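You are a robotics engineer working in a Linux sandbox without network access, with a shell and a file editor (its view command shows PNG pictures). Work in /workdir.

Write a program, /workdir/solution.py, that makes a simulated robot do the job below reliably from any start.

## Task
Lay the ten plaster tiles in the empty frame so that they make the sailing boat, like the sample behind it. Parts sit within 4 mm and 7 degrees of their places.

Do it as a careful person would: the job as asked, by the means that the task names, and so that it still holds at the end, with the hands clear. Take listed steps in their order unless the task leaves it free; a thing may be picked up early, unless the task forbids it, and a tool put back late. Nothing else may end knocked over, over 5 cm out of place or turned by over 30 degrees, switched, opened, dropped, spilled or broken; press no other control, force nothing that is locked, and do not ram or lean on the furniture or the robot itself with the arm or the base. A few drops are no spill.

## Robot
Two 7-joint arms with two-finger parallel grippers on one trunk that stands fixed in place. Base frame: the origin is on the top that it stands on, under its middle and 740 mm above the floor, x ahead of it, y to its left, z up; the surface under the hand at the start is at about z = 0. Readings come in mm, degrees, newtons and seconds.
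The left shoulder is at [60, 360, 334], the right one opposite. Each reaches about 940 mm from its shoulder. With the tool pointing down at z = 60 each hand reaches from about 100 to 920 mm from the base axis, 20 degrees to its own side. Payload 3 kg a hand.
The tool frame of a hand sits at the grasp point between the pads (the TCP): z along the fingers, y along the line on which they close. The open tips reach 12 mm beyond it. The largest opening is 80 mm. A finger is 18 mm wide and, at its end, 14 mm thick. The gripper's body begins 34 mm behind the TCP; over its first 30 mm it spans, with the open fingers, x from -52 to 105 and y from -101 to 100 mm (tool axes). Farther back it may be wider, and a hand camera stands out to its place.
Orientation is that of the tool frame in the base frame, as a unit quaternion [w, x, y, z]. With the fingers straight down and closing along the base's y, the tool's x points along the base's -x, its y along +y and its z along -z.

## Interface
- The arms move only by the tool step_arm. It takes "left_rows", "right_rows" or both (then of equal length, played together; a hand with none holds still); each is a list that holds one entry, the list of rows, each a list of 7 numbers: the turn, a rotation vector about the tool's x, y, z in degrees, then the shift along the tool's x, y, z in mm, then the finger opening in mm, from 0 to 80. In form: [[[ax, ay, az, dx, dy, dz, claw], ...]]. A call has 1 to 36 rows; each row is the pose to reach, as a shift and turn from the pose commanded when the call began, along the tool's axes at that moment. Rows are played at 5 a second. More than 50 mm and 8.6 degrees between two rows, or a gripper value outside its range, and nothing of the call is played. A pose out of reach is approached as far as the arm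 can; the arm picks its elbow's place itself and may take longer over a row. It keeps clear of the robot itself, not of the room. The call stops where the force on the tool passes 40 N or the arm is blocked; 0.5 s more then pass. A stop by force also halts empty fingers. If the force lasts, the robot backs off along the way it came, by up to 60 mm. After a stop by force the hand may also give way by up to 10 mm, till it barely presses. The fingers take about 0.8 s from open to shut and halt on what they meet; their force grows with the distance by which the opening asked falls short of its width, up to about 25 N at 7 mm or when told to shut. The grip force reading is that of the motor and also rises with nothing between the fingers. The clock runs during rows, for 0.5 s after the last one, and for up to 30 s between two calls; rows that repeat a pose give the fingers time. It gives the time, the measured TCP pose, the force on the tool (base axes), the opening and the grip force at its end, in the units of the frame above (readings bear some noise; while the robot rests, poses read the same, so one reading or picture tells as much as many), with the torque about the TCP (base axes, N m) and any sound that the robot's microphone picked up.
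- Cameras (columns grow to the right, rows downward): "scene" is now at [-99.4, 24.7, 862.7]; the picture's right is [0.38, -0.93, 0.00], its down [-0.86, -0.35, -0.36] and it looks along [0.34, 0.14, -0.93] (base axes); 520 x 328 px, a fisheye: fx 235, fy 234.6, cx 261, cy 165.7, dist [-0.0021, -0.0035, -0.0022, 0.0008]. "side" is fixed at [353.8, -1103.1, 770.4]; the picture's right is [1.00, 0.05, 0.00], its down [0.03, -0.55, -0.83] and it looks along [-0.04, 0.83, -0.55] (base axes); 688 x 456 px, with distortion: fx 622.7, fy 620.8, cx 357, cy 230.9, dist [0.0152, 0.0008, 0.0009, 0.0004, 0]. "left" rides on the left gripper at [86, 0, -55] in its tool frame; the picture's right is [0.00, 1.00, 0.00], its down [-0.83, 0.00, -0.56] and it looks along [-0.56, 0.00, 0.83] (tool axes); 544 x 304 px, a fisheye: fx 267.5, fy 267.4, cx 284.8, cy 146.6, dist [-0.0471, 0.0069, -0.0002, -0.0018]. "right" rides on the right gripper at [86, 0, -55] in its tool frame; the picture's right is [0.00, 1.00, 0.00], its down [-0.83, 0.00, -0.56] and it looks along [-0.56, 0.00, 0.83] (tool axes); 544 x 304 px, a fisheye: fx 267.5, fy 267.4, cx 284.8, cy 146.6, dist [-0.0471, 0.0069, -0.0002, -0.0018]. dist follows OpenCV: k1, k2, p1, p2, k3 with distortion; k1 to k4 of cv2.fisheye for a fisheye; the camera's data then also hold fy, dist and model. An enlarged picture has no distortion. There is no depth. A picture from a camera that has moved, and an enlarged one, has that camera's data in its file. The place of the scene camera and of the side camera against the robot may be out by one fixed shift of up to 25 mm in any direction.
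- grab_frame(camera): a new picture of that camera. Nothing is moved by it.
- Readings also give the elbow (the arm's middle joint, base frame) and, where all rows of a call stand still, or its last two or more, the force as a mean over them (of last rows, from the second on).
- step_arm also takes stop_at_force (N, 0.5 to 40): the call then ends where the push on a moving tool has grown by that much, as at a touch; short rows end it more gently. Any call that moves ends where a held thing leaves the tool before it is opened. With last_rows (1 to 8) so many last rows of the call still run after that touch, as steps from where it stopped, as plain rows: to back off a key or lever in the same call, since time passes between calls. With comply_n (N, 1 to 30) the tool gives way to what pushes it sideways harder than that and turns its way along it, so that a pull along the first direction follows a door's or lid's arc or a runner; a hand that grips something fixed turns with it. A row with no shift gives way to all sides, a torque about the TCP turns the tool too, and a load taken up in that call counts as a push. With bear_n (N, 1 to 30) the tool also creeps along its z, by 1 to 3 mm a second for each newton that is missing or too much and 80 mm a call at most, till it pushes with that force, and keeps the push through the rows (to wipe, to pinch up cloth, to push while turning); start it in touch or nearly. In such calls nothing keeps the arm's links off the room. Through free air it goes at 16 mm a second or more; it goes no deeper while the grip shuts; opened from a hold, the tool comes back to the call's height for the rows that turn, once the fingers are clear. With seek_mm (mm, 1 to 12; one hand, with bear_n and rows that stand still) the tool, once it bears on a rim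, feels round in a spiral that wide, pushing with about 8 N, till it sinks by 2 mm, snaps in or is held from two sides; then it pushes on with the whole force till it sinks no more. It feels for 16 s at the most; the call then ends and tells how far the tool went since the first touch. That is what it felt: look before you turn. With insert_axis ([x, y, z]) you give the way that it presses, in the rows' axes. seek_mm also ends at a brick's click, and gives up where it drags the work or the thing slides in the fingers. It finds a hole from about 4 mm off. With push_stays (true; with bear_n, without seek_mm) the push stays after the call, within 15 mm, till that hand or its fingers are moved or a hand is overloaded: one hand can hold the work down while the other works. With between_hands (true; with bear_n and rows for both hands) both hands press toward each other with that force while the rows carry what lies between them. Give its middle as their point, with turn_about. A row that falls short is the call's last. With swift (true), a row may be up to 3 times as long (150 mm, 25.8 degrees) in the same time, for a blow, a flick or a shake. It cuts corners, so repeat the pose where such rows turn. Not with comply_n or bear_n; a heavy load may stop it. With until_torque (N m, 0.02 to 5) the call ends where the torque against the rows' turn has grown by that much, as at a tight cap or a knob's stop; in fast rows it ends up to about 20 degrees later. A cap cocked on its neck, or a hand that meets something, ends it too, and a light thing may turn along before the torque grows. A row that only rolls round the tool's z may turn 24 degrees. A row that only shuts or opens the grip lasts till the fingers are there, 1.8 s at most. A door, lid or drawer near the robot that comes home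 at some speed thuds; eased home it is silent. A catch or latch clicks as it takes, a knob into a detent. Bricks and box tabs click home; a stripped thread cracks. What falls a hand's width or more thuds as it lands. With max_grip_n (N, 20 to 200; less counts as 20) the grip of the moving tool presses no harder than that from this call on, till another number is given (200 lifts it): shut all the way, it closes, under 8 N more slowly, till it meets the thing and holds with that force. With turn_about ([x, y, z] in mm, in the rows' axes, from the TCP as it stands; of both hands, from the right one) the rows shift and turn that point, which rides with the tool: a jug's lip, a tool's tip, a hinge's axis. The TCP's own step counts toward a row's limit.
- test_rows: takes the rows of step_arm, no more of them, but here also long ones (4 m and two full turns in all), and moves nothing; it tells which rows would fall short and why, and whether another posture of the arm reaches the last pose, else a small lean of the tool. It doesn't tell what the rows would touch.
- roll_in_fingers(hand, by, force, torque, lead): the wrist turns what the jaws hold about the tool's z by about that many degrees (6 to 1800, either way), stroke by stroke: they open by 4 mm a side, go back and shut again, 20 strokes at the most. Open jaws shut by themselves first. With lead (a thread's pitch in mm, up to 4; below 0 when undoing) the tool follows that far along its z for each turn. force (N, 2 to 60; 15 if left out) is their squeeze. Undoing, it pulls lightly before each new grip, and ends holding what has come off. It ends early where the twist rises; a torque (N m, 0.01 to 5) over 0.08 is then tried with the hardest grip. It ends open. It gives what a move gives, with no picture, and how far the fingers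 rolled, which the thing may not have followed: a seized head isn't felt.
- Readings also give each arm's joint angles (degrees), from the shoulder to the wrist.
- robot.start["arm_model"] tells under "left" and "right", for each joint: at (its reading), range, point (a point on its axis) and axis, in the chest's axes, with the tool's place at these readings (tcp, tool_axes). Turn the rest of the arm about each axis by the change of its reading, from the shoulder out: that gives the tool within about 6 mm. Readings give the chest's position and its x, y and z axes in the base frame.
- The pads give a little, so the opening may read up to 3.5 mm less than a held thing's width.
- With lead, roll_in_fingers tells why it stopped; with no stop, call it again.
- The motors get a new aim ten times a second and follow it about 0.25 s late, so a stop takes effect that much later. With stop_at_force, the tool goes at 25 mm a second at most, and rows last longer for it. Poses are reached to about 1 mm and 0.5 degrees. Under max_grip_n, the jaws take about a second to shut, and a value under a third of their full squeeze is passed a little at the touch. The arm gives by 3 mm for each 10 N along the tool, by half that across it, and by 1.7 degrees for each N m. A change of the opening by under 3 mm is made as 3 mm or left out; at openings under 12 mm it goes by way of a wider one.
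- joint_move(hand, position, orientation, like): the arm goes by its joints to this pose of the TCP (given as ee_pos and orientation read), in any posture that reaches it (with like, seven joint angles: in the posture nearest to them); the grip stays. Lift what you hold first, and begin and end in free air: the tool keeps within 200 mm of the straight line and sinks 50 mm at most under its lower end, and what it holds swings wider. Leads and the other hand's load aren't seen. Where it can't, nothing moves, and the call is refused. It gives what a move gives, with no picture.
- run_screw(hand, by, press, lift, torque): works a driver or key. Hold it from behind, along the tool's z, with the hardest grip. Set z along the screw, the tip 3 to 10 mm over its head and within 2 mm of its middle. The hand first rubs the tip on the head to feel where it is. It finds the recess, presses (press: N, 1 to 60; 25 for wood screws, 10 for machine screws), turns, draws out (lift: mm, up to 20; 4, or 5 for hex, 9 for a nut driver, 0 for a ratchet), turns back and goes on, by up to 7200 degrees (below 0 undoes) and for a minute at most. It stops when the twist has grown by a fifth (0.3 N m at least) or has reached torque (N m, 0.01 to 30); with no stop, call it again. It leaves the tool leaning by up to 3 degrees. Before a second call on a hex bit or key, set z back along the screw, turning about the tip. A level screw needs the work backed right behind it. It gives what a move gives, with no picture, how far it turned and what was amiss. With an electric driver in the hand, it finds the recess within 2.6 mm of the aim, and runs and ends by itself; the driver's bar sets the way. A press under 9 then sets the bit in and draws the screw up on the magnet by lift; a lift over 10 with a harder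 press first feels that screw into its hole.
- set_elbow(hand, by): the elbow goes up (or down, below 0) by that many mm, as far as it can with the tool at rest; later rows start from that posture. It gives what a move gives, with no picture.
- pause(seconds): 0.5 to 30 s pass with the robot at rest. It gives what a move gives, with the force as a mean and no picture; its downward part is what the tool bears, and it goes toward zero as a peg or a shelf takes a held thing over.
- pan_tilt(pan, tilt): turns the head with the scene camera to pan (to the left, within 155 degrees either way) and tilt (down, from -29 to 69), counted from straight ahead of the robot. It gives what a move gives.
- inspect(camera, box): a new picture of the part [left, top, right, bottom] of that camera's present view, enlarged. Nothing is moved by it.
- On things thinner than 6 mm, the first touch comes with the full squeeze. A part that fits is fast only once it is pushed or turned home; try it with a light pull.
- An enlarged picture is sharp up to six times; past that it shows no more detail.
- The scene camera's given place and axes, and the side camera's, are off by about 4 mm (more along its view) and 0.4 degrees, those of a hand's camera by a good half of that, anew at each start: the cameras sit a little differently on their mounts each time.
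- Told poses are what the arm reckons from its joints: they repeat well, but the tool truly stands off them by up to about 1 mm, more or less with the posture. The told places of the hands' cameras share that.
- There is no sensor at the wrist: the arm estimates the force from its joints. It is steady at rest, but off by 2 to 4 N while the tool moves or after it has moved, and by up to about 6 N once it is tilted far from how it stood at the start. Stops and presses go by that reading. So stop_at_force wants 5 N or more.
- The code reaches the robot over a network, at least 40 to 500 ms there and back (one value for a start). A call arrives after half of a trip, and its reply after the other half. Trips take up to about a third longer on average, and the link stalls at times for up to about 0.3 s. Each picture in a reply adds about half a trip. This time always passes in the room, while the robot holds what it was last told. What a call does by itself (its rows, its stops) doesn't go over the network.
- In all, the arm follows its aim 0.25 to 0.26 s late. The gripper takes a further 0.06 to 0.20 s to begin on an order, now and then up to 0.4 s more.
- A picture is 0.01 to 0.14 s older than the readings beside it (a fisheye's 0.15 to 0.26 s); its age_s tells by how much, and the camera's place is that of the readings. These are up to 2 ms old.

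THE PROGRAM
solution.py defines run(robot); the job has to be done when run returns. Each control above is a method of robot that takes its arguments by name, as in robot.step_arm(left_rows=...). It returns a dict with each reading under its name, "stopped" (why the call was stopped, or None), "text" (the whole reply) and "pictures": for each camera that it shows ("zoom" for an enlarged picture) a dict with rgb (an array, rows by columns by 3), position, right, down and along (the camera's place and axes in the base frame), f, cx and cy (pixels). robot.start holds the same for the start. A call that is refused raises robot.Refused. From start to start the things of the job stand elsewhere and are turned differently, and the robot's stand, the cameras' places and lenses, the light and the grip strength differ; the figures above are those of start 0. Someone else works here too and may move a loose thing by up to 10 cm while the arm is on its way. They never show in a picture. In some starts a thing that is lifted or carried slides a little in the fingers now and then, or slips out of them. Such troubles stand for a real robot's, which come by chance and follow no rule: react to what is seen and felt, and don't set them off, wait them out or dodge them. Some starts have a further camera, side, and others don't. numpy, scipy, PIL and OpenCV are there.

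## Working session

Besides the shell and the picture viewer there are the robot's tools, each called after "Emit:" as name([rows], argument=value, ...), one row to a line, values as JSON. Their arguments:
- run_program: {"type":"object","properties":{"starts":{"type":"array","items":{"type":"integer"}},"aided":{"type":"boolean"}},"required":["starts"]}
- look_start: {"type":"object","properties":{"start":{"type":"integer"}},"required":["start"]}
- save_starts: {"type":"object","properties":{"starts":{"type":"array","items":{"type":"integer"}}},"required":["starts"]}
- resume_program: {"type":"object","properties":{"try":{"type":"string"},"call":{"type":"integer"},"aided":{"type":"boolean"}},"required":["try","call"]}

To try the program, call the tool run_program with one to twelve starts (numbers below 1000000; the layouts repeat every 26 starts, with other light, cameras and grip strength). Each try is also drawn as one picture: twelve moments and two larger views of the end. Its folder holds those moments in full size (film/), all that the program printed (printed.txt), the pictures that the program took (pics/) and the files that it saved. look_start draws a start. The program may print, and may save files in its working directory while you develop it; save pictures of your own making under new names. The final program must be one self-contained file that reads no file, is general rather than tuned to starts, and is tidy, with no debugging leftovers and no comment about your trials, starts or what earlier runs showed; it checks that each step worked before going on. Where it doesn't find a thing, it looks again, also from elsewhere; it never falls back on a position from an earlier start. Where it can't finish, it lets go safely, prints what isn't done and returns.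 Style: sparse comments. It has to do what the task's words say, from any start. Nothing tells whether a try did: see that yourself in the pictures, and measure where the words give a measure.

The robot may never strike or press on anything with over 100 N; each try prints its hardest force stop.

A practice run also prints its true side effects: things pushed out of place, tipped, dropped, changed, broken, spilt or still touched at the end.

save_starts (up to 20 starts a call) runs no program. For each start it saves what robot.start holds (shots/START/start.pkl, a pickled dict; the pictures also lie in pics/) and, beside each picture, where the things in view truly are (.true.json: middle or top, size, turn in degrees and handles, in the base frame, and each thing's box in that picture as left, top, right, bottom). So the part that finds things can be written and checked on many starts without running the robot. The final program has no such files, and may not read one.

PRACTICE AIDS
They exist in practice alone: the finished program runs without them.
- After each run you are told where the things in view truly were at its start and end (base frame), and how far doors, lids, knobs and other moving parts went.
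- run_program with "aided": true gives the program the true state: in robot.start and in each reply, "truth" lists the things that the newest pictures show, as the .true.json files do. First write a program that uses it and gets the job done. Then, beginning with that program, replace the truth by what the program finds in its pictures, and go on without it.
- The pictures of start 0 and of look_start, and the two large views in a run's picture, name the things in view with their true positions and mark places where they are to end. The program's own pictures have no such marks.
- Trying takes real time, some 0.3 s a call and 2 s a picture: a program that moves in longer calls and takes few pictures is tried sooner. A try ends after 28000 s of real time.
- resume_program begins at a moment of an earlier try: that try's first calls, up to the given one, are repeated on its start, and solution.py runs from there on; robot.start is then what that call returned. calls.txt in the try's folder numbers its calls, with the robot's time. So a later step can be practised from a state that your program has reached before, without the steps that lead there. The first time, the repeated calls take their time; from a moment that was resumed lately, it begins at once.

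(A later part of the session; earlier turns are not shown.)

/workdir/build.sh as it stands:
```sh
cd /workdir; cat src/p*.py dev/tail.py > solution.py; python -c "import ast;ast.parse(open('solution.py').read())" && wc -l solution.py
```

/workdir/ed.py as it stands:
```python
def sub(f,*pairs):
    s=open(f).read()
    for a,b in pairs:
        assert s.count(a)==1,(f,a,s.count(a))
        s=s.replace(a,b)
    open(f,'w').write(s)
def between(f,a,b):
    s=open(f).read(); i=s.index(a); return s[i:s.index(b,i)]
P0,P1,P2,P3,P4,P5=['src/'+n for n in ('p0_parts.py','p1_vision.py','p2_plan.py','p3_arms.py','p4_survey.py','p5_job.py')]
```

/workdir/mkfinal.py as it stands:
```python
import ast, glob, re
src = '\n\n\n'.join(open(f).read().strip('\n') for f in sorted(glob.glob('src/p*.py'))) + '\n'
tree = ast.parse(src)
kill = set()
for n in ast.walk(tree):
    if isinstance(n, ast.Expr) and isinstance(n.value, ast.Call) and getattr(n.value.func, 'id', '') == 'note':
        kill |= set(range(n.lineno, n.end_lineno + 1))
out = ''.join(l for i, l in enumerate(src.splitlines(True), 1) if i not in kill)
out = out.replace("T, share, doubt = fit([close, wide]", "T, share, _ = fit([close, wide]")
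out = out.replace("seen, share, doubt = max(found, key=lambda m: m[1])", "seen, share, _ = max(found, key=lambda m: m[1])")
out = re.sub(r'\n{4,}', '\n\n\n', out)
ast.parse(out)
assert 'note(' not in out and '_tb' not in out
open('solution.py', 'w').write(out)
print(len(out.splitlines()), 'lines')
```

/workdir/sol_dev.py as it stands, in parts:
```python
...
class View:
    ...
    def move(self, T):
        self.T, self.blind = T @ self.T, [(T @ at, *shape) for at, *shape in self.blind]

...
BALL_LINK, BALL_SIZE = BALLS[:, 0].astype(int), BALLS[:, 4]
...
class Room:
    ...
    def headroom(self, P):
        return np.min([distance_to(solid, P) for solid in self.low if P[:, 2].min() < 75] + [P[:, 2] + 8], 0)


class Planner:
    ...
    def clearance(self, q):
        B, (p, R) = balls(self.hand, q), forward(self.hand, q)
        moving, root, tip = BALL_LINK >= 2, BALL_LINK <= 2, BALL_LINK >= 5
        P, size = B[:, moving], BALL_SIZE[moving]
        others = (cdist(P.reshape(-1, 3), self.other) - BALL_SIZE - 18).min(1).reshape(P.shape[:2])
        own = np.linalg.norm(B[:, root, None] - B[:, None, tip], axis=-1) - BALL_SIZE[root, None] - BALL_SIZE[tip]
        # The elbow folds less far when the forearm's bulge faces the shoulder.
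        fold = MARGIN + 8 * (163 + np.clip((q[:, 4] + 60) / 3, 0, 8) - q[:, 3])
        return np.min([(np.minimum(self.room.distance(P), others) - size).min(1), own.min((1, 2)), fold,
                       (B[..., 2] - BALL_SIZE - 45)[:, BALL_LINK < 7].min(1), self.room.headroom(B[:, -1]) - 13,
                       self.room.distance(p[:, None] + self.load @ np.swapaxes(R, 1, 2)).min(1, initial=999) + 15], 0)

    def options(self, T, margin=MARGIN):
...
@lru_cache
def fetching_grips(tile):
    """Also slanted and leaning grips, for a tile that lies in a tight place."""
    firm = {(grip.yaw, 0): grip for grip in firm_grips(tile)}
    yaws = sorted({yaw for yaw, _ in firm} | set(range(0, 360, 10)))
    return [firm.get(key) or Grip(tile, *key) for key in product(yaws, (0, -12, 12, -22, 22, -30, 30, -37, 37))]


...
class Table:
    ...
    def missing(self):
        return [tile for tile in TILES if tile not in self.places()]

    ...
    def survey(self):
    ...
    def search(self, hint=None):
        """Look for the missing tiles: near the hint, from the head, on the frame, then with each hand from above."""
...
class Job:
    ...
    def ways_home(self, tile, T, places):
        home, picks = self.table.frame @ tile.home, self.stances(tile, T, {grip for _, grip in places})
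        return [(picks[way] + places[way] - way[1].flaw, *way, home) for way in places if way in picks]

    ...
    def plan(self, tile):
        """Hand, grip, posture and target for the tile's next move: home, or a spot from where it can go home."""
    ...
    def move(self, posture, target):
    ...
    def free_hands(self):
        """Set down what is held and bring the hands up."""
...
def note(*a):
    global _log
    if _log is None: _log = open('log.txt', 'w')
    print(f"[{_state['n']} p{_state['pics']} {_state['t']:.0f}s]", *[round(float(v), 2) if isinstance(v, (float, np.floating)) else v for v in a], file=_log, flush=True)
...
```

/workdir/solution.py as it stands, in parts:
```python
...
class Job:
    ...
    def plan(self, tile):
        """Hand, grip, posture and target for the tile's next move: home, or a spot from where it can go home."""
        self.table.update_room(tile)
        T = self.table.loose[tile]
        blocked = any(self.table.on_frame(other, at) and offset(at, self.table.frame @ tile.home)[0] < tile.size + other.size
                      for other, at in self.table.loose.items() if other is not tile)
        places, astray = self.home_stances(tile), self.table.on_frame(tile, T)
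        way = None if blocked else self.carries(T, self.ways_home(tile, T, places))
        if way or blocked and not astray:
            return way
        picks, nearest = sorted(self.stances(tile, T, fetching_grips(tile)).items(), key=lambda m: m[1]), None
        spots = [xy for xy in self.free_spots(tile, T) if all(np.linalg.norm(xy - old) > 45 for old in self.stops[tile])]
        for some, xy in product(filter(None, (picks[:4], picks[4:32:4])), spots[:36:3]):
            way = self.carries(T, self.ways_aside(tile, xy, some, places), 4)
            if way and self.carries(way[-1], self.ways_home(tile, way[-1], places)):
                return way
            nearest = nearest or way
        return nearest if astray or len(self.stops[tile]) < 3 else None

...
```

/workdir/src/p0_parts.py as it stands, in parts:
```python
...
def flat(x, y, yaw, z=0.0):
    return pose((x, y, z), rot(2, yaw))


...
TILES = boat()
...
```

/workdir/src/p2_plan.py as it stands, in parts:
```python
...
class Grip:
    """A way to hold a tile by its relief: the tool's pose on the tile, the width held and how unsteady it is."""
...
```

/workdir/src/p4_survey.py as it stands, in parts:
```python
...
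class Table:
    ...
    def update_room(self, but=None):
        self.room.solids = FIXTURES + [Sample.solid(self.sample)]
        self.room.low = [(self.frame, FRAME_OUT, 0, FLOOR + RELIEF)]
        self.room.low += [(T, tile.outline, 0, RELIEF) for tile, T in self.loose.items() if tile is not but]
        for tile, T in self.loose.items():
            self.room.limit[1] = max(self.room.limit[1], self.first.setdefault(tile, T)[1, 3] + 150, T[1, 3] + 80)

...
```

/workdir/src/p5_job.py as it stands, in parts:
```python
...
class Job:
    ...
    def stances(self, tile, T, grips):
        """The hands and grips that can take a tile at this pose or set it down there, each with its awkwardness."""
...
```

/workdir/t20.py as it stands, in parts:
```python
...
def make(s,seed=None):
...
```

```bash
cd /workdir; cat > t44.py <<'EOF'
from t20 import *
for s,i,xy,yaw in ((10,5,(176,-432),-36),(11,3,(183,427),160),(9,4,(83,34),121),(11,3,(181,435),-146)):
    job=make(s); job.stops=defaultdict(list); tb=job.table; t=TILES[i]; T=flat(*xy,yaw); tb.loose={t:T}; tb.update_room(t)
    out=[]
    for lean in (-45,-37,-30,-22,22,30,37,45,52,60):
        grips=[Grip(t,y,lean) for y in range(0,360,10)]
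        st=job.stances(t,T,grips)
        out.append(f'{lean}:{len(st)}'+(f'({min(st.values()):.0f} {min(st,key=st.get)[0][0]})' if st else ''))
    print(s,i,xy,*out)
EOF
python t44.py
```

```text
10 5 (176, -432) -45:0 -37:0 -30:0 -22:0 22:0 30:0 37:0 45:0 52:8(7 r) 60:10(5 r)
11 3 (183, 427) -45:0 -37:0 -30:0 -22:0 22:0 30:0 37:0 45:0 52:4(8 l) 60:5(7 l)
9 4 (83, 34) -45:0 -37:0 -30:0 -22:0 22:0 30:0 37:0 45:0 52:0 60:0
11 3 (181, 435) -45:0 -37:0 -30:0 -22:0 22:0 30:0 37:0 45:0 52:5(7 l) 60:5(7 l)
```

```bash
cd /workdir; python - <<'EOF'
from ed import *
sub(P2,("def fetching_grips(tile):","def fetching_grips(tile, leans=(0, -12, 12, -22, 22, -30, 30, -37, 37)):"),
("for key in product(yaws, (0, -12, 12, -22, 22, -30, 30, -37, 37))]","for key in product(yaws, leans)]"),
("""                       (B[..., 2] - BALL_SIZE - 45)[:, BALL_LINK < 7].min(1), self.room.headroom(B[:, -1]) - 13,
""","""                       (B[..., 2] - BALL_SIZE - 45)[:, BALL_LINK < 7].min(1),
                       self.room.headroom(B[:, -1]) - 13, self.room.headroom(B[:, -2]) - 44,
"""))
sub(P5,("""        picks, nearest = sorted(self.stances(tile, T, fetching_grips(tile)).items(), key=lambda m: m[1]), None
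""","""        picks = self.stances(tile, T, fetching_grips(tile)) or self.stances(tile, T, fetching_grips(tile, (52,)))
        picks, nearest = sorted(picks.items(), key=lambda m: m[1]), None
"""))
EOF
sh build.sh; cp solution.py sol_dev.py
cat > dev/steep.py <<'EOF'


_fg = fetching_grips
def fetching_grips(tile, leans=(52,)):
    return _fg(tile, leans)
def _work(self):
    t = self.table
    t.survey()
    if t.missing(): t.search()
    for i in (3, 5, 4):
        tile = TILES[i]
        try:
            self.free_hands()
            self.ways_home = lambda tile, T, places: [] if T is t.loose[tile] else Job.ways_home(self, tile, T, places)
            way = self.plan(tile)
            note('steep', tile.name, t.loose[tile][:2, 3], way and (way[0], way[1].yaw, way[2], way[3][:2, 3]))
            if way:
                self.tile, (self.hand, self.grip, posture, target) = tile, way
                self.move(posture, target)
        except Trouble as e:
            note('TROUBLE', e)
    return False
Job.work = _work
EOF
cat dev/steep.py >> solution.py
```

```text
1763 solution.py
```

Emit:
run_program(starts=[135,147], aided=true)

```text
start 135: the program ran to its end; ended at 139 s after 81 calls; force stops 0; side effects: none; picture: runs/038_start135/film.png
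truly, at the start (base frame, mm): plaque frame middle [272.0, -29.0, 12.0], turned 17.0 degrees; sea tile middle [308.0, 335.0, 12.0], turned 112.0 degrees; sea tile middle [442.0, -196.0, 12.0], turned -70.0 degrees; wave tile middle [300.0, -379.0, 12.0], turned 140.0 degrees; wave tile middle [158.0, 278.0, 12.0], turned -92.0 degrees; hull tile middle [152.0, -246.0, 12.0], turned 106.0 degrees; sail tile middle [298.0, -202.0, 12.0], turned 27.0 degrees; sail tile middle [408.0, 186.0, 12.0], turned -88.0 degrees; sky tile middle [223.0, -380.0, 12.0], turned 58.0 degrees; sky tile middle [409.0, 335.0, 12.0], turned -93.0 degrees; sky tile middle [188.0, 177.0, 12.0], turned 27.0 degrees; sample plaque middle [555.0, 114.0, 93.0], turned -71.0 degrees; art brush middle [703.0, -475.0, 125.0], turned 5.0 degrees; art brush middle [695.0, -508.0, 126.0], turned -72.0 degrees; paint box middle [690.0, 400.0, 8.0], turned -86.0 degrees; tall glass middle [688.0, -489.0, 75.0], turned -90.0 degrees
truly, at the end (base frame, mm): plaque frame middle [272.0, -29.0, 12.0], turned 17.0 degrees; sea tile middle [308.0, 335.0, 12.0], turned 112.0 degrees; sea tile middle [442.0, -196.0, 12.0], turned -70.0 degrees; wave tile middle [300.0, -379.0, 12.0], turned 140.0 degrees; wave tile middle [158.0, 278.0, 12.0], turned -92.0 degrees; hull tile middle [152.0, -246.0, 12.0], turned 106.0 degrees; sail tile middle [298.0, -202.0, 12.0], turned 27.0 degrees; sail tile middle [408.0, 186.0, 12.0], turned -88.0 degrees; sky tile middle [220.0, -205.0, 12.0], turned 148.0 degrees; sky tile middle [409.0, 335.0, 12.0], turned -93.0 degrees; sky tile middle [188.0, 177.0, 12.0], turned 27.0 degrees
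Not laid: orange-fish sea tile, white-fish sea tile, shell wave tile, star wave tile, hull tile, small-cloud sky tile, large-cloud sky tile, sun sky tile, heart sail tile, flower sail tile.

start 147: the program ran to its end; ended at 233 s after 151 calls; force stops 0; side effects: none; picture: runs/038_start147/film.png
truly, at the start (base frame, mm): plaque frame middle [261.0, 68.0, 12.0], turned 100.0 degrees; sea tile middle [432.0, 409.0, 12.0], turned 74.0 degrees; sea tile middle [514.0, -105.0, 12.0], turned -62.0 degrees; wave tile middle [339.0, -243.0, 12.0], turned 124.0 degrees; wave tile middle [362.0, 408.0, 12.0], turned -87.0 degrees; hull tile middle [161.0, -120.0, 12.0], turned 64.0 degrees; sail tile middle [255.0, -183.0, 12.0], turned 100.0 degrees; sail tile middle [375.0, 247.0, 12.0], turned -167.0 degrees; sky tile middle [152.0, -244.0, 12.0], turned 95.0 degrees; sky tile middle [359.0, 497.0, 12.0], turned 0.0 degrees; sky tile middle [260.0, 273.0, 12.0], turned -15.0 degrees; sample plaque middle [579.0, 104.0, 93.0], turned -71.0 degrees; art brush middle [703.0, -375.0, 125.0], turned 5.0 degrees; art brush middle [710.0, -385.0, 126.0], turned 8.0 degrees; art brush middle [705.0, -402.0, 126.0], turned -41.0 degrees; art brush middle [695.0, -408.0, 126.0], turned -72.0 degrees
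truly, at the end (base frame, mm): plaque frame middle [261.0, 68.0, 12.0], turned 100.0 degrees; sea tile middle [432.0, 409.0, 12.0], turned 74.0 degrees; sea tile middle [514.0, -105.0, 12.0], turned -62.0 degrees; wave tile middle [339.0, -243.0, 12.0], turned 124.0 degrees; wave tile middle [401.0, -67.0, 12.0], turned -85.0 degrees; hull tile middle [389.0, -179.0, 12.0], turned 16.0 degrees; sail tile middle [255.0, -183.0, 12.0], turned 100.0 degrees; sail tile middle [375.0, 247.0, 12.0], turned -167.0 degrees; sky tile middle [259.0, -282.0, 12.0], turned -21.0 degrees; sky tile middle [359.0, 497.0, 12.0], turned 0.0 degrees; sky tile middle [260.0, 273.0, 12.0], turned -15.0 degrees
Not laid: orange-fish sea tile, white-fish sea tile, shell wave tile, star wave tile, hull tile, small-cloud sky tile, large-cloud sky tile, sun sky tile, heart sail tile, flower sail tile.
```

```bash
cd /workdir; python mkfinal.py; grep -c "_work\|note(" solution.py; for s in 135 147; do echo == $s; grep -v "found\|calibrated\|scene frame" runs/038_start$s/log.txt | cut -c1-170; done
```

```text
1700 lines
0
== 135
[36 p12 67s] steep star wave tile [157.42 277.01] None
[36 p12 67s] steep small-cloud sky tile [ 215.48 -384.77] ('right', 260, array([ -5.25,   5.4 , -17.87, 164.63,  18.03,  62.23,   2.  ]), array([ 225., -210.]))
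[39 p12 83s] posture off [ 65.2  -0.5 -69.2 146.9  27.3  72.9  21.3] [ 82.28  -1.3  -86.51 146.94  26.64  72.65  22.  ]
[52 p13 97s] look small-cloud sky tile 0.93 [ 2.3  -2.43  0.09  0.   -0.   -0.09]
[57 p13 104s] grip 29.2 30.45 [-0.33 -0.11 -0.29  0.13 -0.   -0.16] [3.7, 3.7, 3.2]
[58 p14 104s] gripped 1.0 [-0.15  0.   -0.04  0.01  0.01  0.08] [0.1  0.27 0.27 0.3  0.3  0.26] 2
[62 p15 111s] held 0.95 0.7 [-0.66 -0.68 -0.26 -0.42  0.16  6.48] h0 0.7
[67 p15 121s] steep hull tile [ 149.06 -246.99] None
== 147
[37 p12 67s] steep star wave tile [358.53 404.07] ('left', 0, array([ 37.19,   9.89, -22.25, 158.48, -59.83,  53.89, -16.  ]), array([400., -70.]))
[48 p13 94s] look star wave tile 0.8 [-1.11  2.85 -0.08 -0.    0.   -1.96]
[53 p13 102s] grip 17.1 18.45 [ 0.06 -0.22 -0.12 -0.3   0.   -0.05] [1.3, 0.0, 2.2]
[54 p14 102s] gripped 0.97 [ 0.12  0.26 -0.01  0.   -0.   -0.03] [0.14 0.33 0.28 0.3  0.3  0.84] 1
[60 p15 111s] held 1.0 0.52 [ 0.03 -0.36 -0.18 -0.02 -0.04  0.19] h0 1.0
[65 p15 120s] steep small-cloud sky tile [ 151.42 -251.52] ('right', 330, array([ 62.19,   4.54,  -5.26, 165.7 ,  -6.86,  61.65,  -2.  ]), array([ 260., -280.]))
[94 p16 158s] look small-cloud sky tile 0.88 [ 1.3   1.59 -0.07  0.   -0.    0.4 ]
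[99 p16 166s] grip 13.2 20.77 [ 0.71  0.01 -0.59 -0.08 -0.05  0.02] [-1.3, -1.2, -0.1]
[100 p17 166s] gripped 1.0 [ -7.61  -0.63  -0.05  -0.    -0.01 -25.48] [0.11 0.15 0.27 0.3  0.3  0.39] 2
[104 p18 171s] held 1.0 0.52 [-0.05 -1.28  0.06 -0.11 -0.29 -0.04] h0 1.0
[109 p18 180s] steep hull tile [ 159.9  -120.38] ('right', 310, array([ 26.35,  13.45,  22.07, 152.25,  25.19,  62.91,  14.  ]), array([ 400., -175.]))
[129 p19 201s] look hull tile 0.55 [ 0.29  0.75 -0.15 -0.   -0.   -0.01]
[134 p19 209s] grip 14.0 35.03 [-0.09 -0.01 -0.48  0.13 -0.1   0.03] [-0.2, -2.3, 2.4]
[135 p20 209s] gripped 0.91 [-13.    -0.24  -0.02  -0.     0.   -48.44] [0.21 0.28 0.28 0.3  0.3  0.34] 2
[139 p21 215s] held 1.0 0.52 [ 0.04 -0.16 -0.44 -0.04 -0.34  0.01] h0 1.0
```

```bash
cd /workdir; sh build.sh; tail -3 solution.py | cut -c1-80
```

```text
1763 solution.py
    except Exception:
        note(_tb.format_exc()); print(_tb.format_exc()[-200:])
    _pk.dump(_fits, open('fits.pkl', 'wb'))
```

Emit:
run_program(starts=[152,147,153,154,155,156,161,165,167,171,175,178], aided=false)

```text
start 152: the program ran to its end; ended at 548 s after 417 calls; force stops 0; side effects: none; picture: runs/039_start152/film.png
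truly, at the start (base frame, mm): plaque frame middle [269.0, 150.0, 12.0], turned -12.0 degrees; sea tile middle [352.0, 479.0, 12.0], turned 87.0 degrees; sea tile middle [386.0, -58.0, 12.0], turned -82.0 degrees; wave tile middle [486.0, -120.0, 12.0], turned 112.0 degrees; wave tile middle [223.0, 559.0, 12.0], turned -78.0 degrees; hull tile middle [194.0, -57.0, 12.0], turned 81.0 degrees; sail tile middle [295.0, -9.0, 12.0], turned 57.0 degrees; sail tile middle [401.0, 318.0, 12.0], turned -148.0 degrees; sky tile middle [173.0, -158.0, 12.0], turned -24.0 degrees; sky tile middle [512.0, 425.0, 12.0], turned -72.0 degrees; sky tile middle [270.0, 405.0, 12.0], turned 86.0 degrees; sample plaque middle [562.0, 59.0, 93.0], turned -119.0 degrees; art brush middle [703.0, -275.0, 125.0], turned 5.0 degrees; art brush middle [710.0, -285.0, 126.0], turned 8.0 degrees; art brush middle [705.0, -302.0, 126.0], turned -41.0 degrees
truly, at the end (base frame, mm): plaque frame middle [269.0, 150.0, 12.0], turned -12.0 degrees; sea tile middle [320.0, 189.0, 26.0], turned 167.0 degrees; sea tile middle [244.0, 205.0, 26.0], turned 167.0 degrees; wave tile middle [335.0, 160.0, 26.0], turned 168.0 degrees; wave tile middle [213.0, 183.0, 26.0], turned 168.0 degrees; hull tile middle [273.0, 171.0, 26.0], turned 168.0 degrees; sail tile middle [286.0, 119.0, 26.0], turned 167.0 degrees; sail tile middle [231.0, 132.0, 26.0], turned 167.0 degrees; sky tile middle [321.0, 127.0, 26.0], turned 167.0 degrees; sky tile middle [298.0, 97.0, 26.0], turned 168.0 degrees; sky tile middle [216.0, 132.0, 26.0], turned 168.0 degrees
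All ten tiles are laid.

start 147: the program ran to its end; ended at 615 s after 394 calls; force stops 0; side effects: none; picture: runs/039_start147/film.png
truly, at the start (base frame, mm): plaque frame middle [261.0, 68.0, 12.0], turned 100.0 degrees; sea tile middle [432.0, 409.0, 12.0], turned 74.0 degrees; sea tile middle [514.0, -105.0, 12.0], turned -62.0 degrees; wave tile middle [339.0, -243.0, 12.0], turned 124.0 degrees; wave tile middle [362.0, 408.0, 12.0], turned -87.0 degrees; hull tile middle [161.0, -120.0, 12.0], turned 64.0 degrees; sail tile middle [255.0, -183.0, 12.0], turned 100.0 degrees; sail tile middle [375.0, 247.0, 12.0], turned -167.0 degrees; sky tile middle [152.0, -244.0, 12.0], turned 95.0 degrees; sky tile middle [359.0, 497.0, 12.0], turned 0.0 degrees; sky tile middle [260.0, 273.0, 12.0], turned -15.0 degrees; sample plaque middle [579.0, 104.0, 93.0], turned -71.0 degrees; art brush middle [703.0, -375.0, 125.0], turned 5.0 degrees; art brush middle [710.0, -385.0, 126.0], turned 8.0 degrees; art brush middle [705.0, -402.0, 126.0], turned -41.0 degrees; art brush middle [695.0, -408.0, 126.0], turned -72.0 degrees
truly, at the end (base frame, mm): plaque frame middle [261.0, 68.0, 12.0], turned 100.0 degrees; sea tile middle [205.0, 101.0, 26.0], turned -80.0 degrees; sea tile middle [220.0, 24.0, 26.0], turned -80.0 degrees; wave tile middle [226.0, 124.0, 26.0], turned -80.0 degrees; wave tile middle [251.0, 4.0, 26.0], turned -80.0 degrees; hull tile middle [240.0, 65.0, 26.0], turned -80.0 degrees; sail tile middle [282.0, 95.0, 26.0], turned -80.0 degrees; sail tile middle [291.0, 40.0, 26.0], turned -80.0 degrees; sky tile middle [261.0, 125.0, 26.0], turned -80.0 degrees; sky tile middle [299.0, 116.0, 26.0],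 turned -80.0 degrees; sky tile middle [298.0, 27.0, 26.0], turned -80.0 degrees
Setback: the small-cloud sky tile slipped out.
Setback: the flower sail tile slipped out.
All ten tiles are laid.

start 153: the program ran to its end; ended at 493 s after 362 calls; force stops 0; side effects: none; picture: runs/039_start153/film.png
truly, at the start (base frame, mm): plaque frame middle [307.0, 7.0, 12.0], turned 3.0 degrees; sea tile middle [314.0, 301.0, 12.0], turned 74.0 degrees; sea tile middle [415.0, -270.0, 12.0], turned -125.0 degrees; wave tile middle [286.0, -394.0, 12.0], turned 114.0 degrees; wave tile middle [248.0, 297.0, 12.0], turned -116.0 degrees; hull tile middle [101.0, -142.0, 12.0], turned 77.0 degrees; sail tile middle [256.0, -213.0, 12.0], turned 80.0 degrees; sail tile middle [319.0, 188.0, 12.0], turned -168.0 degrees; sky tile middle [280.0, -318.0, 12.0], turned -46.0 degrees; sky tile middle [448.0, 289.0, 12.0], turned -98.0 degrees; sky tile middle [229.0, 204.0, 12.0], turned 15.0 degrees; sample plaque middle [586.0, -38.0, 93.0], turned -74.0 degrees; art brush middle [703.0, -475.0, 125.0], turned 5.0 degrees; art brush middle [710.0, -486.0, 126.0], turned 8.0 degrees; art brush middle [695.0, -509.0, 126.0], turned -72.0 degrees; art brush middle [705.0, -503.0, 126.0], turned -41.0 degrees
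truly, at the end (base frame, mm): plaque frame middle [307.0, 7.0, 12.0], turned 3.0 degrees; sea tile middle [268.0, -44.0, 26.0], turned 4.0 degrees; sea tile middle [346.0, -39.0, 26.0], turned 2.0 degrees; wave tile middle [247.0, -20.0, 26.0], turned 2.0 degrees; wave tile middle [370.0, -9.0, 26.0], turned 3.0 degrees; hull tile middle [309.0, -15.0, 26.0], turned 2.0 degrees; sail tile middle [284.0, 30.0, 26.0], turned 3.0 degrees; sail tile middle [340.0, 34.0, 26.0], turned 3.0 degrees; sky tile middle [251.0, 14.0, 26.0], turned 3.0 degrees; sky tile middle [265.0, 50.0, 26.0], turned 3.0 degrees; sky tile middle [353.0, 38.0, 26.0], turned 3.0 degrees
Setback: the tile is not seen in the fingers.
All ten tiles are laid.

start 154: the program ran to its end; ended at 549 s after 344 calls; force stops 0; side effects: none; picture: runs/039_start154/film.png
truly, at the start (base frame, mm): plaque frame middle [339.0, 22.0, 12.0], turned -88.0 degrees; sea tile middle [356.0, 322.0, 12.0], turned 32.0 degrees; sea tile middle [408.0, -186.0, 12.0], turned 172.0 degrees; wave tile middle [306.0, -296.0, 12.0], turned 152.0 degrees; wave tile middle [261.0, 372.0, 12.0], turned 99.0 degrees; hull tile middle [183.0, -129.0, 12.0], turned 80.0 degrees; sail tile middle [300.0, -151.0, 12.0], turned 69.0 degrees; sail tile middle [457.0, 182.0, 12.0], turned 134.0 degrees; sky tile middle [185.0, -272.0, 12.0], turned 122.0 degrees; sky tile middle [478.0, 282.0, 12.0], turned -89.0 degrees; sky tile middle [215.0, 244.0, 12.0], turned 19.0 degrees; sample plaque middle [580.0, -45.0, 93.0], turned -64.0 degrees; art brush middle [703.0, -425.0, 125.0], turned 5.0 degrees; art brush middle [710.0, -436.0, 126.0], turned 8.0 degrees; art brush middle [705.0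, -453.0, 126.0], turned -41.0 degrees; art brush middle [695.0, -459.0, 126.0], turned -72.0 degrees
truly, at the end (base frame, mm): plaque frame middle [339.0, 22.0, 12.0], turned -89.0 degrees; sea tile middle [289.0, 62.0, 26.0], turned -88.0 degrees; sea tile middle [291.0, -16.0, 26.0], turned -89.0 degrees; wave tile middle [313.0, 82.0, 26.0], turned -88.0 degrees; wave tile middle [320.0, -41.0, 26.0], turned -89.0 degrees; hull tile middle [318.0, 18.0, 26.0], turned -89.0 degrees; sail tile middle [364.0, 44.0, 26.0], turned -88.0 degrees; sail tile middle [364.0, -11.0, 26.0], turned -88.0 degrees; sky tile middle [348.0, 77.0, 26.0], turned -89.0 degrees; sky tile middle [383.0, 63.0, 26.0], turned -89.0 degrees; sky tile middle [369.0, -24.0, 26.0], turned -88.0 degrees
All ten tiles are laid.

start 155: the program ran to its end; ended at 466 s after 341 calls; force stops 0; side effects: none; picture: runs/039_start155/film.png
truly, at the start (base frame, mm): plaque frame middle [352.0, 95.0, 12.0], turned -92.0 degrees; sea tile middle [288.0, 310.0, 12.0], turned 77.0 degrees; sea tile middle [504.0, -91.0, 12.0], turned -58.0 degrees; wave tile middle [399.0, -306.0, 12.0], turned 115.0 degrees; wave tile middle [377.0, 361.0, 12.0], turned -77.0 degrees; hull tile middle [197.0, -33.0, 12.0], turned 58.0 degrees; sail tile middle [340.0, -171.0, 12.0], turned 31.0 degrees; sail tile middle [377.0, 253.0, 12.0], turned -167.0 degrees; sky tile middle [283.0, -316.0, 12.0], turned -56.0 degrees; sky tile middle [452.0, 387.0, 12.0], turned -116.0 degrees; sky tile middle [136.0, 182.0, 12.0], turned -121.0 degrees; sample plaque middle [573.0, 145.0, 93.0], turned -119.0 degrees; art brush middle [703.0, -375.0, 125.0], turned 5.0 degrees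; art brush middle [710.0, -385.0, 126.0], turned 8.0 degrees; art brush middle [705.0, -402.0, 126.0], turned -41.0 degrees; art brush middle [695.0, -408.0, 126.0], turned -72.0 degrees
truly, at the end (base frame, mm): plaque frame middle [352.0, 95.0, 12.0], turned -92.0 degrees; sea tile middle [304.0, 138.0, 26.0], turned -92.0 degrees; sea tile middle [303.0, 61.0, 26.0], turned -92.0 degrees; wave tile middle [331.0, 158.0, 26.0], turned -91.0 degrees; wave tile middle [330.0, 35.0, 26.0], turned -92.0 degrees; hull tile middle [331.0, 96.0, 26.0], turned -92.0 degrees; sail tile middle [380.0, 117.0, 26.0], turned -92.0 degrees; sail tile middle [377.0, 61.0, 26.0], turned -92.0 degrees; sky tile middle [364.0, 151.0, 26.0], turned -91.0 degrees; sky tile middle [399.0, 133.0, 26.0], turned -92.0 degrees; sky tile middle [380.0, 47.0, 26.0], turned -92.0 degrees
Setback: the sun sky tile slipped out.
All ten tiles are laid.

start 156: the program ran to its end; ended at 691 s after 448 calls; force stops 0; side effects: none; picture: runs/039_start156/film.png
truly, at the start (base frame, mm): plaque frame middle [257.0, -16.0, 12.0], turned -104.0 degrees; sea tile middle [339.0, 313.0, 12.0], turned 108.0 degrees; sea tile middle [449.0, -249.0, 12.0], turned -77.0 degrees; wave tile middle [374.0, -351.0, 12.0], turned -26.0 degrees; wave tile middle [88.0, 202.0, 12.0], turned -25.0 degrees; hull tile middle [239.0, -244.0, 12.0], turned 85.0 degrees; sail tile middle [341.0, -221.0, 12.0], turned 167.0 degrees; sail tile middle [396.0, 190.0, 12.0], turned -76.0 degrees; sky tile middle [250.0, -362.0, 12.0], turned -50.0 degrees; sky tile middle [496.0, 193.0, 12.0], turned -51.0 degrees; sky tile middle [261.0, 186.0, 12.0], turned -12.0 degrees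; art brush middle [703.0, -475.0, 125.0], turned 5.0 degrees; art brush middle [710.0, -485.0, 126.0], turned 8.0 degrees; art brush middle [695.0, -508.0, 126.0], turned -72.0 degrees; art brush middle [705.0, -502.0, 126.0], turned -41.0 degrees; tall glass middle [688.0, -489.0, 75.0], turned -90.0 degrees
truly, at the end (base frame, mm): plaque frame middle [256.0, -15.0, 12.0], turned -103.0 degrees; sea tile middle [217.0, 35.0, 26.0], turned -103.0 degrees; sea tile middle [201.0, -40.0, 26.0], turned -103.0 degrees; wave tile middle [247.0, 50.0, 26.0], turned -103.0 degrees; wave tile middle [223.0, -71.0, 26.0], turned -104.0 degrees; hull tile middle [235.0, -11.0, 26.0], turned -103.0 degrees; sail tile middle [286.0, 4.0, 26.0], turned -104.0 degrees; sail tile middle [273.0, -53.0, 26.0], turned -103.0 degrees; sky tile middle [280.0, 37.0, 26.0], turned -103.0 degrees; sky tile middle [310.0, 13.0, 26.0], turned -103.0 degrees; sky tile middle [273.0, -68.0, 26.0], turned -103.0 degrees
Setback: the small-cloud sky tile slipped out.
Setback: the heart sail tile slipped out.
Setback: the heart sail tile slipped out.
All ten tiles are laid.

start 161: the program ran to its end; ended at 631 s after 428 calls; force stops 0; side effects: none; picture: runs/039_start161/film.png
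truly, at the start (base frame, mm): plaque frame middle [272.0, -29.0, 12.0], turned 17.0 degrees; sea tile middle [308.0, 335.0, 12.0], turned 112.0 degrees; sea tile middle [442.0, -196.0, 12.0], turned -70.0 degrees; wave tile middle [300.0, -379.0, 12.0], turned 140.0 degrees; wave tile middle [158.0, 278.0, 12.0], turned -92.0 degrees; hull tile middle [152.0, -246.0, 12.0], turned 106.0 degrees; sail tile middle [298.0, -202.0, 12.0], turned 27.0 degrees; sail tile middle [408.0, 186.0, 12.0], turned -88.0 degrees; sky tile middle [223.0, -380.0, 12.0], turned 58.0 degrees; sky tile middle [409.0, 335.0, 12.0], turned -93.0 degrees; sky tile middle [188.0, 177.0, 12.0], turned 27.0 degrees; sample plaque middle [555.0, 114.0, 93.0], turned -71.0 degrees; art brush middle [703.0, -475.0, 125.0], turned 5.0 degrees; art brush middle [695.0, -508.0, 126.0], turned -72.0 degrees; art brush middle [710.0, -485.0, 126.0], turned 8.0 degrees; art brush middle [705.0, -502.0, 126.0], turned -41.0 degrees
truly, at the end (base frame, mm): plaque frame middle [272.0, -29.0, 12.0], turned 17.0 degrees; sea tile middle [246.0, -88.0, 26.0], turned 18.0 degrees; sea tile middle [318.0, -65.0, 26.0], turned 18.0 degrees; wave tile middle [220.0, -70.0, 26.0], turned 17.0 degrees; wave tile middle [336.0, -29.0, 26.0], turned 18.0 degrees; hull tile middle [279.0, -49.0, 26.0], turned 17.0 degrees; sail tile middle [243.0, -12.0, 26.0], turned 17.0 degrees; sail tile middle [296.0, 6.0, 26.0], turned 17.0 degrees; sky tile middle [215.0, -36.0, 26.0], turned 17.0 degrees; sky tile middle [221.0, 2.0, 26.0], turned 17.0 degrees; sky tile middle [309.0, 13.0, 26.0], turned 17.0 degrees
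All ten tiles are laid.

start 165: the program ran to its end; ended at 581 s after 415 calls; force stops 0; side effects: none; picture: runs/039_start165/film.png
truly, at the start (base frame, mm): plaque frame middle [288.0, 188.0, 12.0], turned -76.0 degrees; sea tile middle [420.0, 509.0, 12.0], turned 67.0 degrees; sea tile middle [423.0, 59.0, 12.0], turned 90.0 degrees; wave tile middle [338.0, -189.0, 12.0], turned 128.0 degrees; wave tile middle [351.0, 564.0, 12.0], turned -89.0 degrees; hull tile middle [144.0, 30.0, 12.0], turned 86.0 degrees; sail tile middle [257.0, -53.0, 12.0], turned -103.0 degrees; sail tile middle [496.0, 318.0, 12.0], turned -173.0 degrees; sky tile middle [151.0, -178.0, 12.0], turned -6.0 degrees; sky tile middle [506.0, 460.0, 12.0], turned -112.0 degrees; sky tile middle [215.0, 392.0, 12.0], turned -28.0 degrees; sample plaque middle [547.0, 85.0, 93.0], turned -88.0 degrees; art brush middle [703.0, -275.0, 125.0], turned 5.0 degrees; art brush middle [710.0, -286.0, 126.0], turned 8.0 degrees; art brush middle [705.0, -303.0, 126.0], turned -41.0 degrees; art brush middle [695.0, -309.0, 126.0], turned -72.0 degrees
truly, at the end (base frame, mm): plaque frame middle [288.0, 188.0, 12.0], turned -76.0 degrees; sea tile middle [230.0, 215.0, 26.0], turned -76.0 degrees; sea tile middle [252.0, 141.0, 26.0], turned -76.0 degrees; wave tile middle [249.0, 241.0, 26.0], turned -76.0 degrees; wave tile middle [284.0, 124.0, 26.0], turned -75.0 degrees; hull tile middle [268.0, 181.0, 26.0], turned -76.0 degrees; sail tile middle [307.0, 216.0, 26.0], turned -75.0 degrees; sail tile middle [320.0, 163.0, 26.0], turned -76.0 degrees; sky tile middle [286.0, 245.0, 26.0], turned -76.0 degrees; sky tile middle [323.0, 238.0, 26.0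], turned -76.0 degrees; sky tile middle [328.0, 150.0, 26.0], turned -76.0 degrees
All ten tiles are laid.

start 167: the program ran to its end; ended at 625 s after 398 calls; force stops 0; side effects: none; picture: runs/039_start167/film.png
truly, at the start (base frame, mm): plaque frame middle [256.0, 57.0, 12.0], turned -169.0 degrees; sea tile middle [321.0, 418.0, 12.0], turned 88.0 degrees; sea tile middle [411.0, -168.0, 12.0], turned -99.0 degrees; wave tile middle [291.0, -272.0, 12.0], turned 98.0 degrees; wave tile middle [254.0, 410.0, 12.0], turned -176.0 degrees; hull tile middle [196.0, -132.0, 12.0], turned 70.0 degrees; sail tile middle [300.0, -157.0, 12.0], turned 141.0 degrees; sail tile middle [322.0, 309.0, 12.0], turned 98.0 degrees; sky tile middle [209.0, -295.0, 12.0], turned 122.0 degrees; sky tile middle [517.0, 320.0, 12.0], turned -86.0 degrees; sky tile middle [224.0, 263.0, 12.0], turned 15.0 degrees; sample plaque middle [533.0, 136.0, 93.0], turned -98.0 degrees; art brush middle [703.0, -375.0, 125.0], turned 5.0 degrees; art brush middle [710.0, -385.0, 126.0], turned 8.0 degrees; art brush middle [705.0, -402.0, 126.0], turned -41.0 degrees; art brush middle [695.0, -408.0, 126.0], turned -72.0 degrees
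truly, at the end (base frame, mm): plaque frame middle [256.0, 57.0, 12.0], turned -169.0 degrees; sea tile middle [288.0, 113.0, 26.0], turned -169.0 degrees; sea tile middle [212.0, 97.0, 26.0], turned -169.0 degrees; wave tile middle [311.0, 92.0, 26.0], turned -170.0 degrees; wave tile middle [192.0, 66.0, 26.0], turned -169.0 degrees; hull tile middle [251.0, 78.0, 26.0], turned -170.0 degrees; sail tile middle [282.0, 37.0, 26.0], turned -170.0 degrees; sail tile middle [227.0, 26.0, 26.0], turned -169.0 degrees; sky tile middle [313.0, 57.0, 26.0], turned -169.0 degrees; sky tile middle [303.0, 20.0, 26.0], turned -169.0 degrees; sky tile middle [215.0, 19.0, 26.0], turned -169.0 degrees
All ten tiles are laid.

start 171: the program ran to its end; ended at 638 s after 386 calls; force stops 0; side effects: none; picture: runs/039_start171/film.png
truly, at the start (base frame, mm): plaque frame middle [327.0, -81.0, 12.0], turned 54.0 degrees; sea tile middle [336.0, 231.0, 12.0], turned 87.0 degrees; sea tile middle [441.0, -282.0, 12.0], turned -123.0 degrees; wave tile middle [437.0, -375.0, 12.0], turned -80.0 degrees; wave tile middle [161.0, 262.0, 12.0], turned 139.0 degrees; hull tile middle [138.0, -224.0, 12.0], turned 57.0 degrees; sail tile middle [269.0, -286.0, 12.0], turned 30.0 degrees; sail tile middle [301.0, 132.0, 12.0], turned -137.0 degrees; sky tile middle [270.0, -386.0, 12.0], turned -98.0 degrees; sky tile middle [394.0, 247.0, 12.0], turned -92.0 degrees; sky tile middle [135.0, 87.0, 12.0], turned -11.0 degrees; sample plaque middle [569.0, 46.0, 93.0], turned -68.0 degrees; art brush middle [695.0, -558.0, 126.0], turned -72.0 degrees; art brush middle [703.0, -525.0, 125.0], turned 5.0 degrees; art brush middle [710.0, -535.0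, 126.0], turned 8.0 degrees; art brush middle [705.0, -552.0, 126.0], turned -41.0 degrees
truly, at the end (base frame, mm): plaque frame middle [327.0, -80.0, 12.0], turned 54.0 degrees; sea tile middle [312.0, -17.0, 26.0], turned -126.0 degrees; sea tile middle [267.0, -81.0, 26.0], turned -126.0 degrees; wave tile middle [343.0, -17.0, 26.0], turned -127.0 degrees; wave tile middle [274.0, -117.0, 26.0], turned -127.0 degrees; hull tile middle [310.0, -67.0, 26.0], turned -127.0 degrees; sail tile middle [361.0, -77.0, 26.0], turned -127.0 degrees; sail tile middle [327.0, -122.0, 26.0], turned -126.0 degrees; sky tile middle [368.0, -41.0, 26.0], turned -126.0 degrees; sky tile middle [387.0, -75.0, 26.0], turned -126.0 degrees; sky tile middle [322.0, -135.0, 26.0], turned -126.0 degrees
All ten tiles are laid.

start 175: the program ran to its end; ended at 636 s after 432 calls; force stops 0; side effects: none; picture: runs/039_start175/film.png
truly, at the start (base frame, mm): plaque frame middle [296.0, 176.0, 12.0], turned 158.0 degrees; sea tile middle [307.0, 481.0, 12.0], turned 89.0 degrees; sea tile middle [408.0, -7.0, 12.0], turned -117.0 degrees; wave tile middle [331.0, -126.0, 12.0], turned 126.0 degrees; wave tile middle [303.0, 575.0, 12.0], turned -138.0 degrees; hull tile middle [203.0, -37.0, 12.0], turned 72.0 degrees; sail tile middle [302.0, -1.0, 12.0], turned 124.0 degrees; sail tile middle [404.0, 392.0, 12.0], turned -143.0 degrees; sky tile middle [174.0, -146.0, 12.0], turned -1.0 degrees; sky tile middle [377.0, 570.0, 12.0], turned 73.0 degrees; sky tile middle [216.0, 407.0, 12.0], turned 39.0 degrees; sample plaque middle [591.0, 263.0, 93.0], turned -121.0 degrees; art brush middle [703.0, -275.0, 125.0], turned 5.0 degrees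; art brush middle [710.0, -286.0, 126.0], turned 8.0 degrees; art brush middle [705.0, -303.0, 126.0], turned -41.0 degrees; paint box middle [690.0, 600.0, 8.0], turned -86.0 degrees
truly, at the end (base frame, mm): plaque frame middle [296.0, 176.0, 12.0], turned 158.0 degrees; sea tile middle [353.0, 207.0, 26.0], turned 158.0 degrees; sea tile middle [280.0, 234.0, 26.0], turned 158.0 degrees; wave tile middle [362.0, 176.0, 26.0], turned 159.0 degrees; wave tile middle [246.0, 217.0, 26.0], turned 159.0 degrees; hull tile middle [303.0, 197.0, 26.0], turned 159.0 degrees; sail tile middle [308.0, 144.0, 26.0], turned 158.0 degrees; sail tile middle [255.0, 165.0, 26.0], turned 159.0 degrees; sky tile middle [344.0, 146.0, 26.0], turned 159.0 degrees; sky tile middle [316.0, 119.0, 26.0], turned 159.0 degrees; sky tile middle [241.0, 167.0, 26.0], turned 159.0 degrees
All ten tiles are laid.

start 178: the program ran to its end; ended at 663 s after 404 calls; force stops 0; side effects: none; picture: runs/039_start178/film.png
truly, at the start (base frame, mm): plaque frame middle [269.0, 150.0, 12.0], turned -13.0 degrees; sea tile middle [352.0, 479.0, 12.0], turned 87.0 degrees; sea tile middle [385.0, -58.0, 12.0], turned -82.0 degrees; wave tile middle [486.0, -120.0, 12.0], turned 112.0 degrees; wave tile middle [223.0, 559.0, 12.0], turned -78.0 degrees; hull tile middle [194.0, -57.0, 12.0], turned 81.0 degrees; sail tile middle [295.0, -9.0, 12.0], turned 57.0 degrees; sail tile middle [401.0, 318.0, 12.0], turned -148.0 degrees; sky tile middle [173.0, -158.0, 12.0], turned -24.0 degrees; sky tile middle [512.0, 425.0, 12.0], turned -72.0 degrees; sky tile middle [270.0, 405.0, 12.0], turned 86.0 degrees; sample plaque middle [562.0, 59.0, 93.0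], turned -119.0 degrees; paint box middle [690.0, 600.0, 8.0], turned -86.0 degrees; art brush middle [703.0, -275.0, 125.0], turned 5.0 degrees; art brush middle [710.0, -286.0, 126.0], turned 8.0 degrees; art brush middle [705.0, -303.0, 126.0], turned -41.0 degrees
truly, at the end (base frame, mm): plaque frame middle [269.0, 150.0, 12.0], turned -13.0 degrees; sea tile middle [321.0, 189.0, 26.0], turned 167.0 degrees; sea tile middle [244.0, 205.0, 26.0], turned 168.0 degrees; wave tile middle [334.0, 161.0, 26.0], turned 168.0 degrees; wave tile middle [213.0, 183.0, 26.0], turned 167.0 degrees; hull tile middle [272.0, 173.0, 26.0], turned 168.0 degrees; sail tile middle [285.0, 121.0, 26.0], turned 168.0 degrees; sail tile middle [231.0, 132.0, 26.0], turned 168.0 degrees; sky tile middle [321.0, 128.0, 26.0], turned 168.0 degrees; sky tile middle [297.0, 97.0, 26.0], turned 167.0 degrees; sky tile middle [216.0, 132.0, 26.0], turned 168.0 degrees
All ten tiles are laid.
```

```bash
cd /workdir; cp -r src src_bak_039; python - <<'EOF'
import glob,re,numpy as np
for f in sorted(glob.glob('runs/03[79]_start*/log.txt')):
    last={}; txt=open(f).read()
    for l in txt.splitlines():
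        m=re.search(r'check (\d) (.*?) +([\d.]+) \[([^\]]+)\]',l)
        if m and int(m[1])>=2 and float(m[3])>0.6: last[m[2]]=np.array(m[4].split(),float)
    if last:
        w=max(last,key=lambda k:np.hypot(*last[k][:2]))
        print(f.split('/')[1],w[:6],'%.1f'%np.hypot(*last[w][:2]),'plans',txt.count('] plan'),'noplan',txt.count('no plan'),'refused',txt.count('REFUSED'),'tb',txt.count('Traceback'),'sound',txt.count('SOUND'))
EOF
grep -h "REFUSED" runs/039*/log.txt | cut -c1-160 | head -5
python mkfinal.py; cat > lint.py <<'EOF'
import ast, re
s=open('/workdir/solution.py').read(); t=ast.parse(s)
names={n.name for n in ast.walk(t) if isinstance(n,(ast.FunctionDef,ast.ClassDef))}
for n in t.body:
    if isinstance(n,ast.Assign): names|={x.id for x in ast.walk(n.targets[0]) if isinstance(x,ast.Name)}
    if isinstance(n,(ast.Import,ast.ImportFrom)): names|={a.asname or a.name for a in n.names}
print('unused',[n for n in names if len(re.findall(r'\b'+re.escape(n)+r'\b',s))<2 and n!='run'])
for f in ast.walk(t):
    if isinstance(f,ast.FunctionDef):
        st={x.id for x in ast.walk(f) if isinstance(x,ast.Name) and isinstance(x.ctx,ast.Store)}|{a.arg for a in f.args.args}
        u=st-{x.id for x in ast.walk(f) if isinstance(x,ast.Name) and isinstance(x.ctx,ast.Load)}-{'_','self'}
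        if u: print(f.name,u)
print('suspects',re.findall(r'open\(|pickle|truth|imwrite|debug|trial|TODO',s))
EOF
python lint.py; python -c "import solution; print('imports')"; md5sum solution.py
```

```text
037_start141 star w 1.9 plans 14 noplan 0 refused 0 tb 0 sound 0
037_start142 hull t 1.9 plans 13 noplan 0 refused 0 tb 0 sound 0
037_start143 flower 1.7 plans 13 noplan 0 refused 0 tb 0 sound 0
037_start144 flower 2.1 plans 12 noplan 0 refused 0 tb 0 sound 0
037_start145 flower 2.3 plans 13 noplan 0 refused 0 tb 0 sound 0
037_start146 flower 1.7 plans 12 noplan 0 refused 0 tb 0 sound 0
037_start147 flower 1.9 plans 58 noplan 0 refused 0 tb 0 sound 0
037_start148 white- 2.2 plans 14 noplan 0 refused 0 tb 0 sound 0
037_start149 flower 2.9 plans 14 noplan 0 refused 1 tb 0 sound 0
037_start150 hull t 1.7 plans 14 noplan 0 refused 0 tb 0 sound 0
037_start151 flower 1.7 plans 12 noplan 0 refused 0 tb 0 sound 0
037_start152 hull t 2.4 plans 11 noplan 13 refused 0 tb 0 sound 0
039_start147 flower 1.6 plans 12 noplan 0 refused 0 tb 0 sound 0
039_start152 hull t 2.4 plans 12 noplan 0 refused 0 tb 0 sound 0
039_start153 flower 2.3 plans 11 noplan 0 refused 0 tb 0 sound 0
039_start154 hull t 2.3 plans 11 noplan 0 refused 0 tb 0 sound 0
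039_start155 flower 1.8 plans 11 noplan 0 refused 0 tb 0 sound 0
039_start156 flower 3.0 plans 16 noplan 0 refused 0 tb 0 sound 0
039_start161 flower 2.4 plans 14 noplan 0 refused 0 tb 0 sound 0
039_start165 shell  1.6 plans 14 noplan 0 refused 0 tb 0 sound 0
039_start167 flower 3.0 plans 13 noplan 0 refused 0 tb 0 sound 0
039_start171 hull t 1.7 plans 12 noplan 0 refused 0 tb 0 sound 0
039_start175 flower 2.8 plans 13 noplan 0 refused 0 tb 0 sound 0
039_start178 hull t 2.6 plans 12 noplan 0 refused 0 tb 0 sound 0
1700 lines
unused []
suspects []
imports
abe9378ae6d0944bd462376484dce65c  solution.py
```

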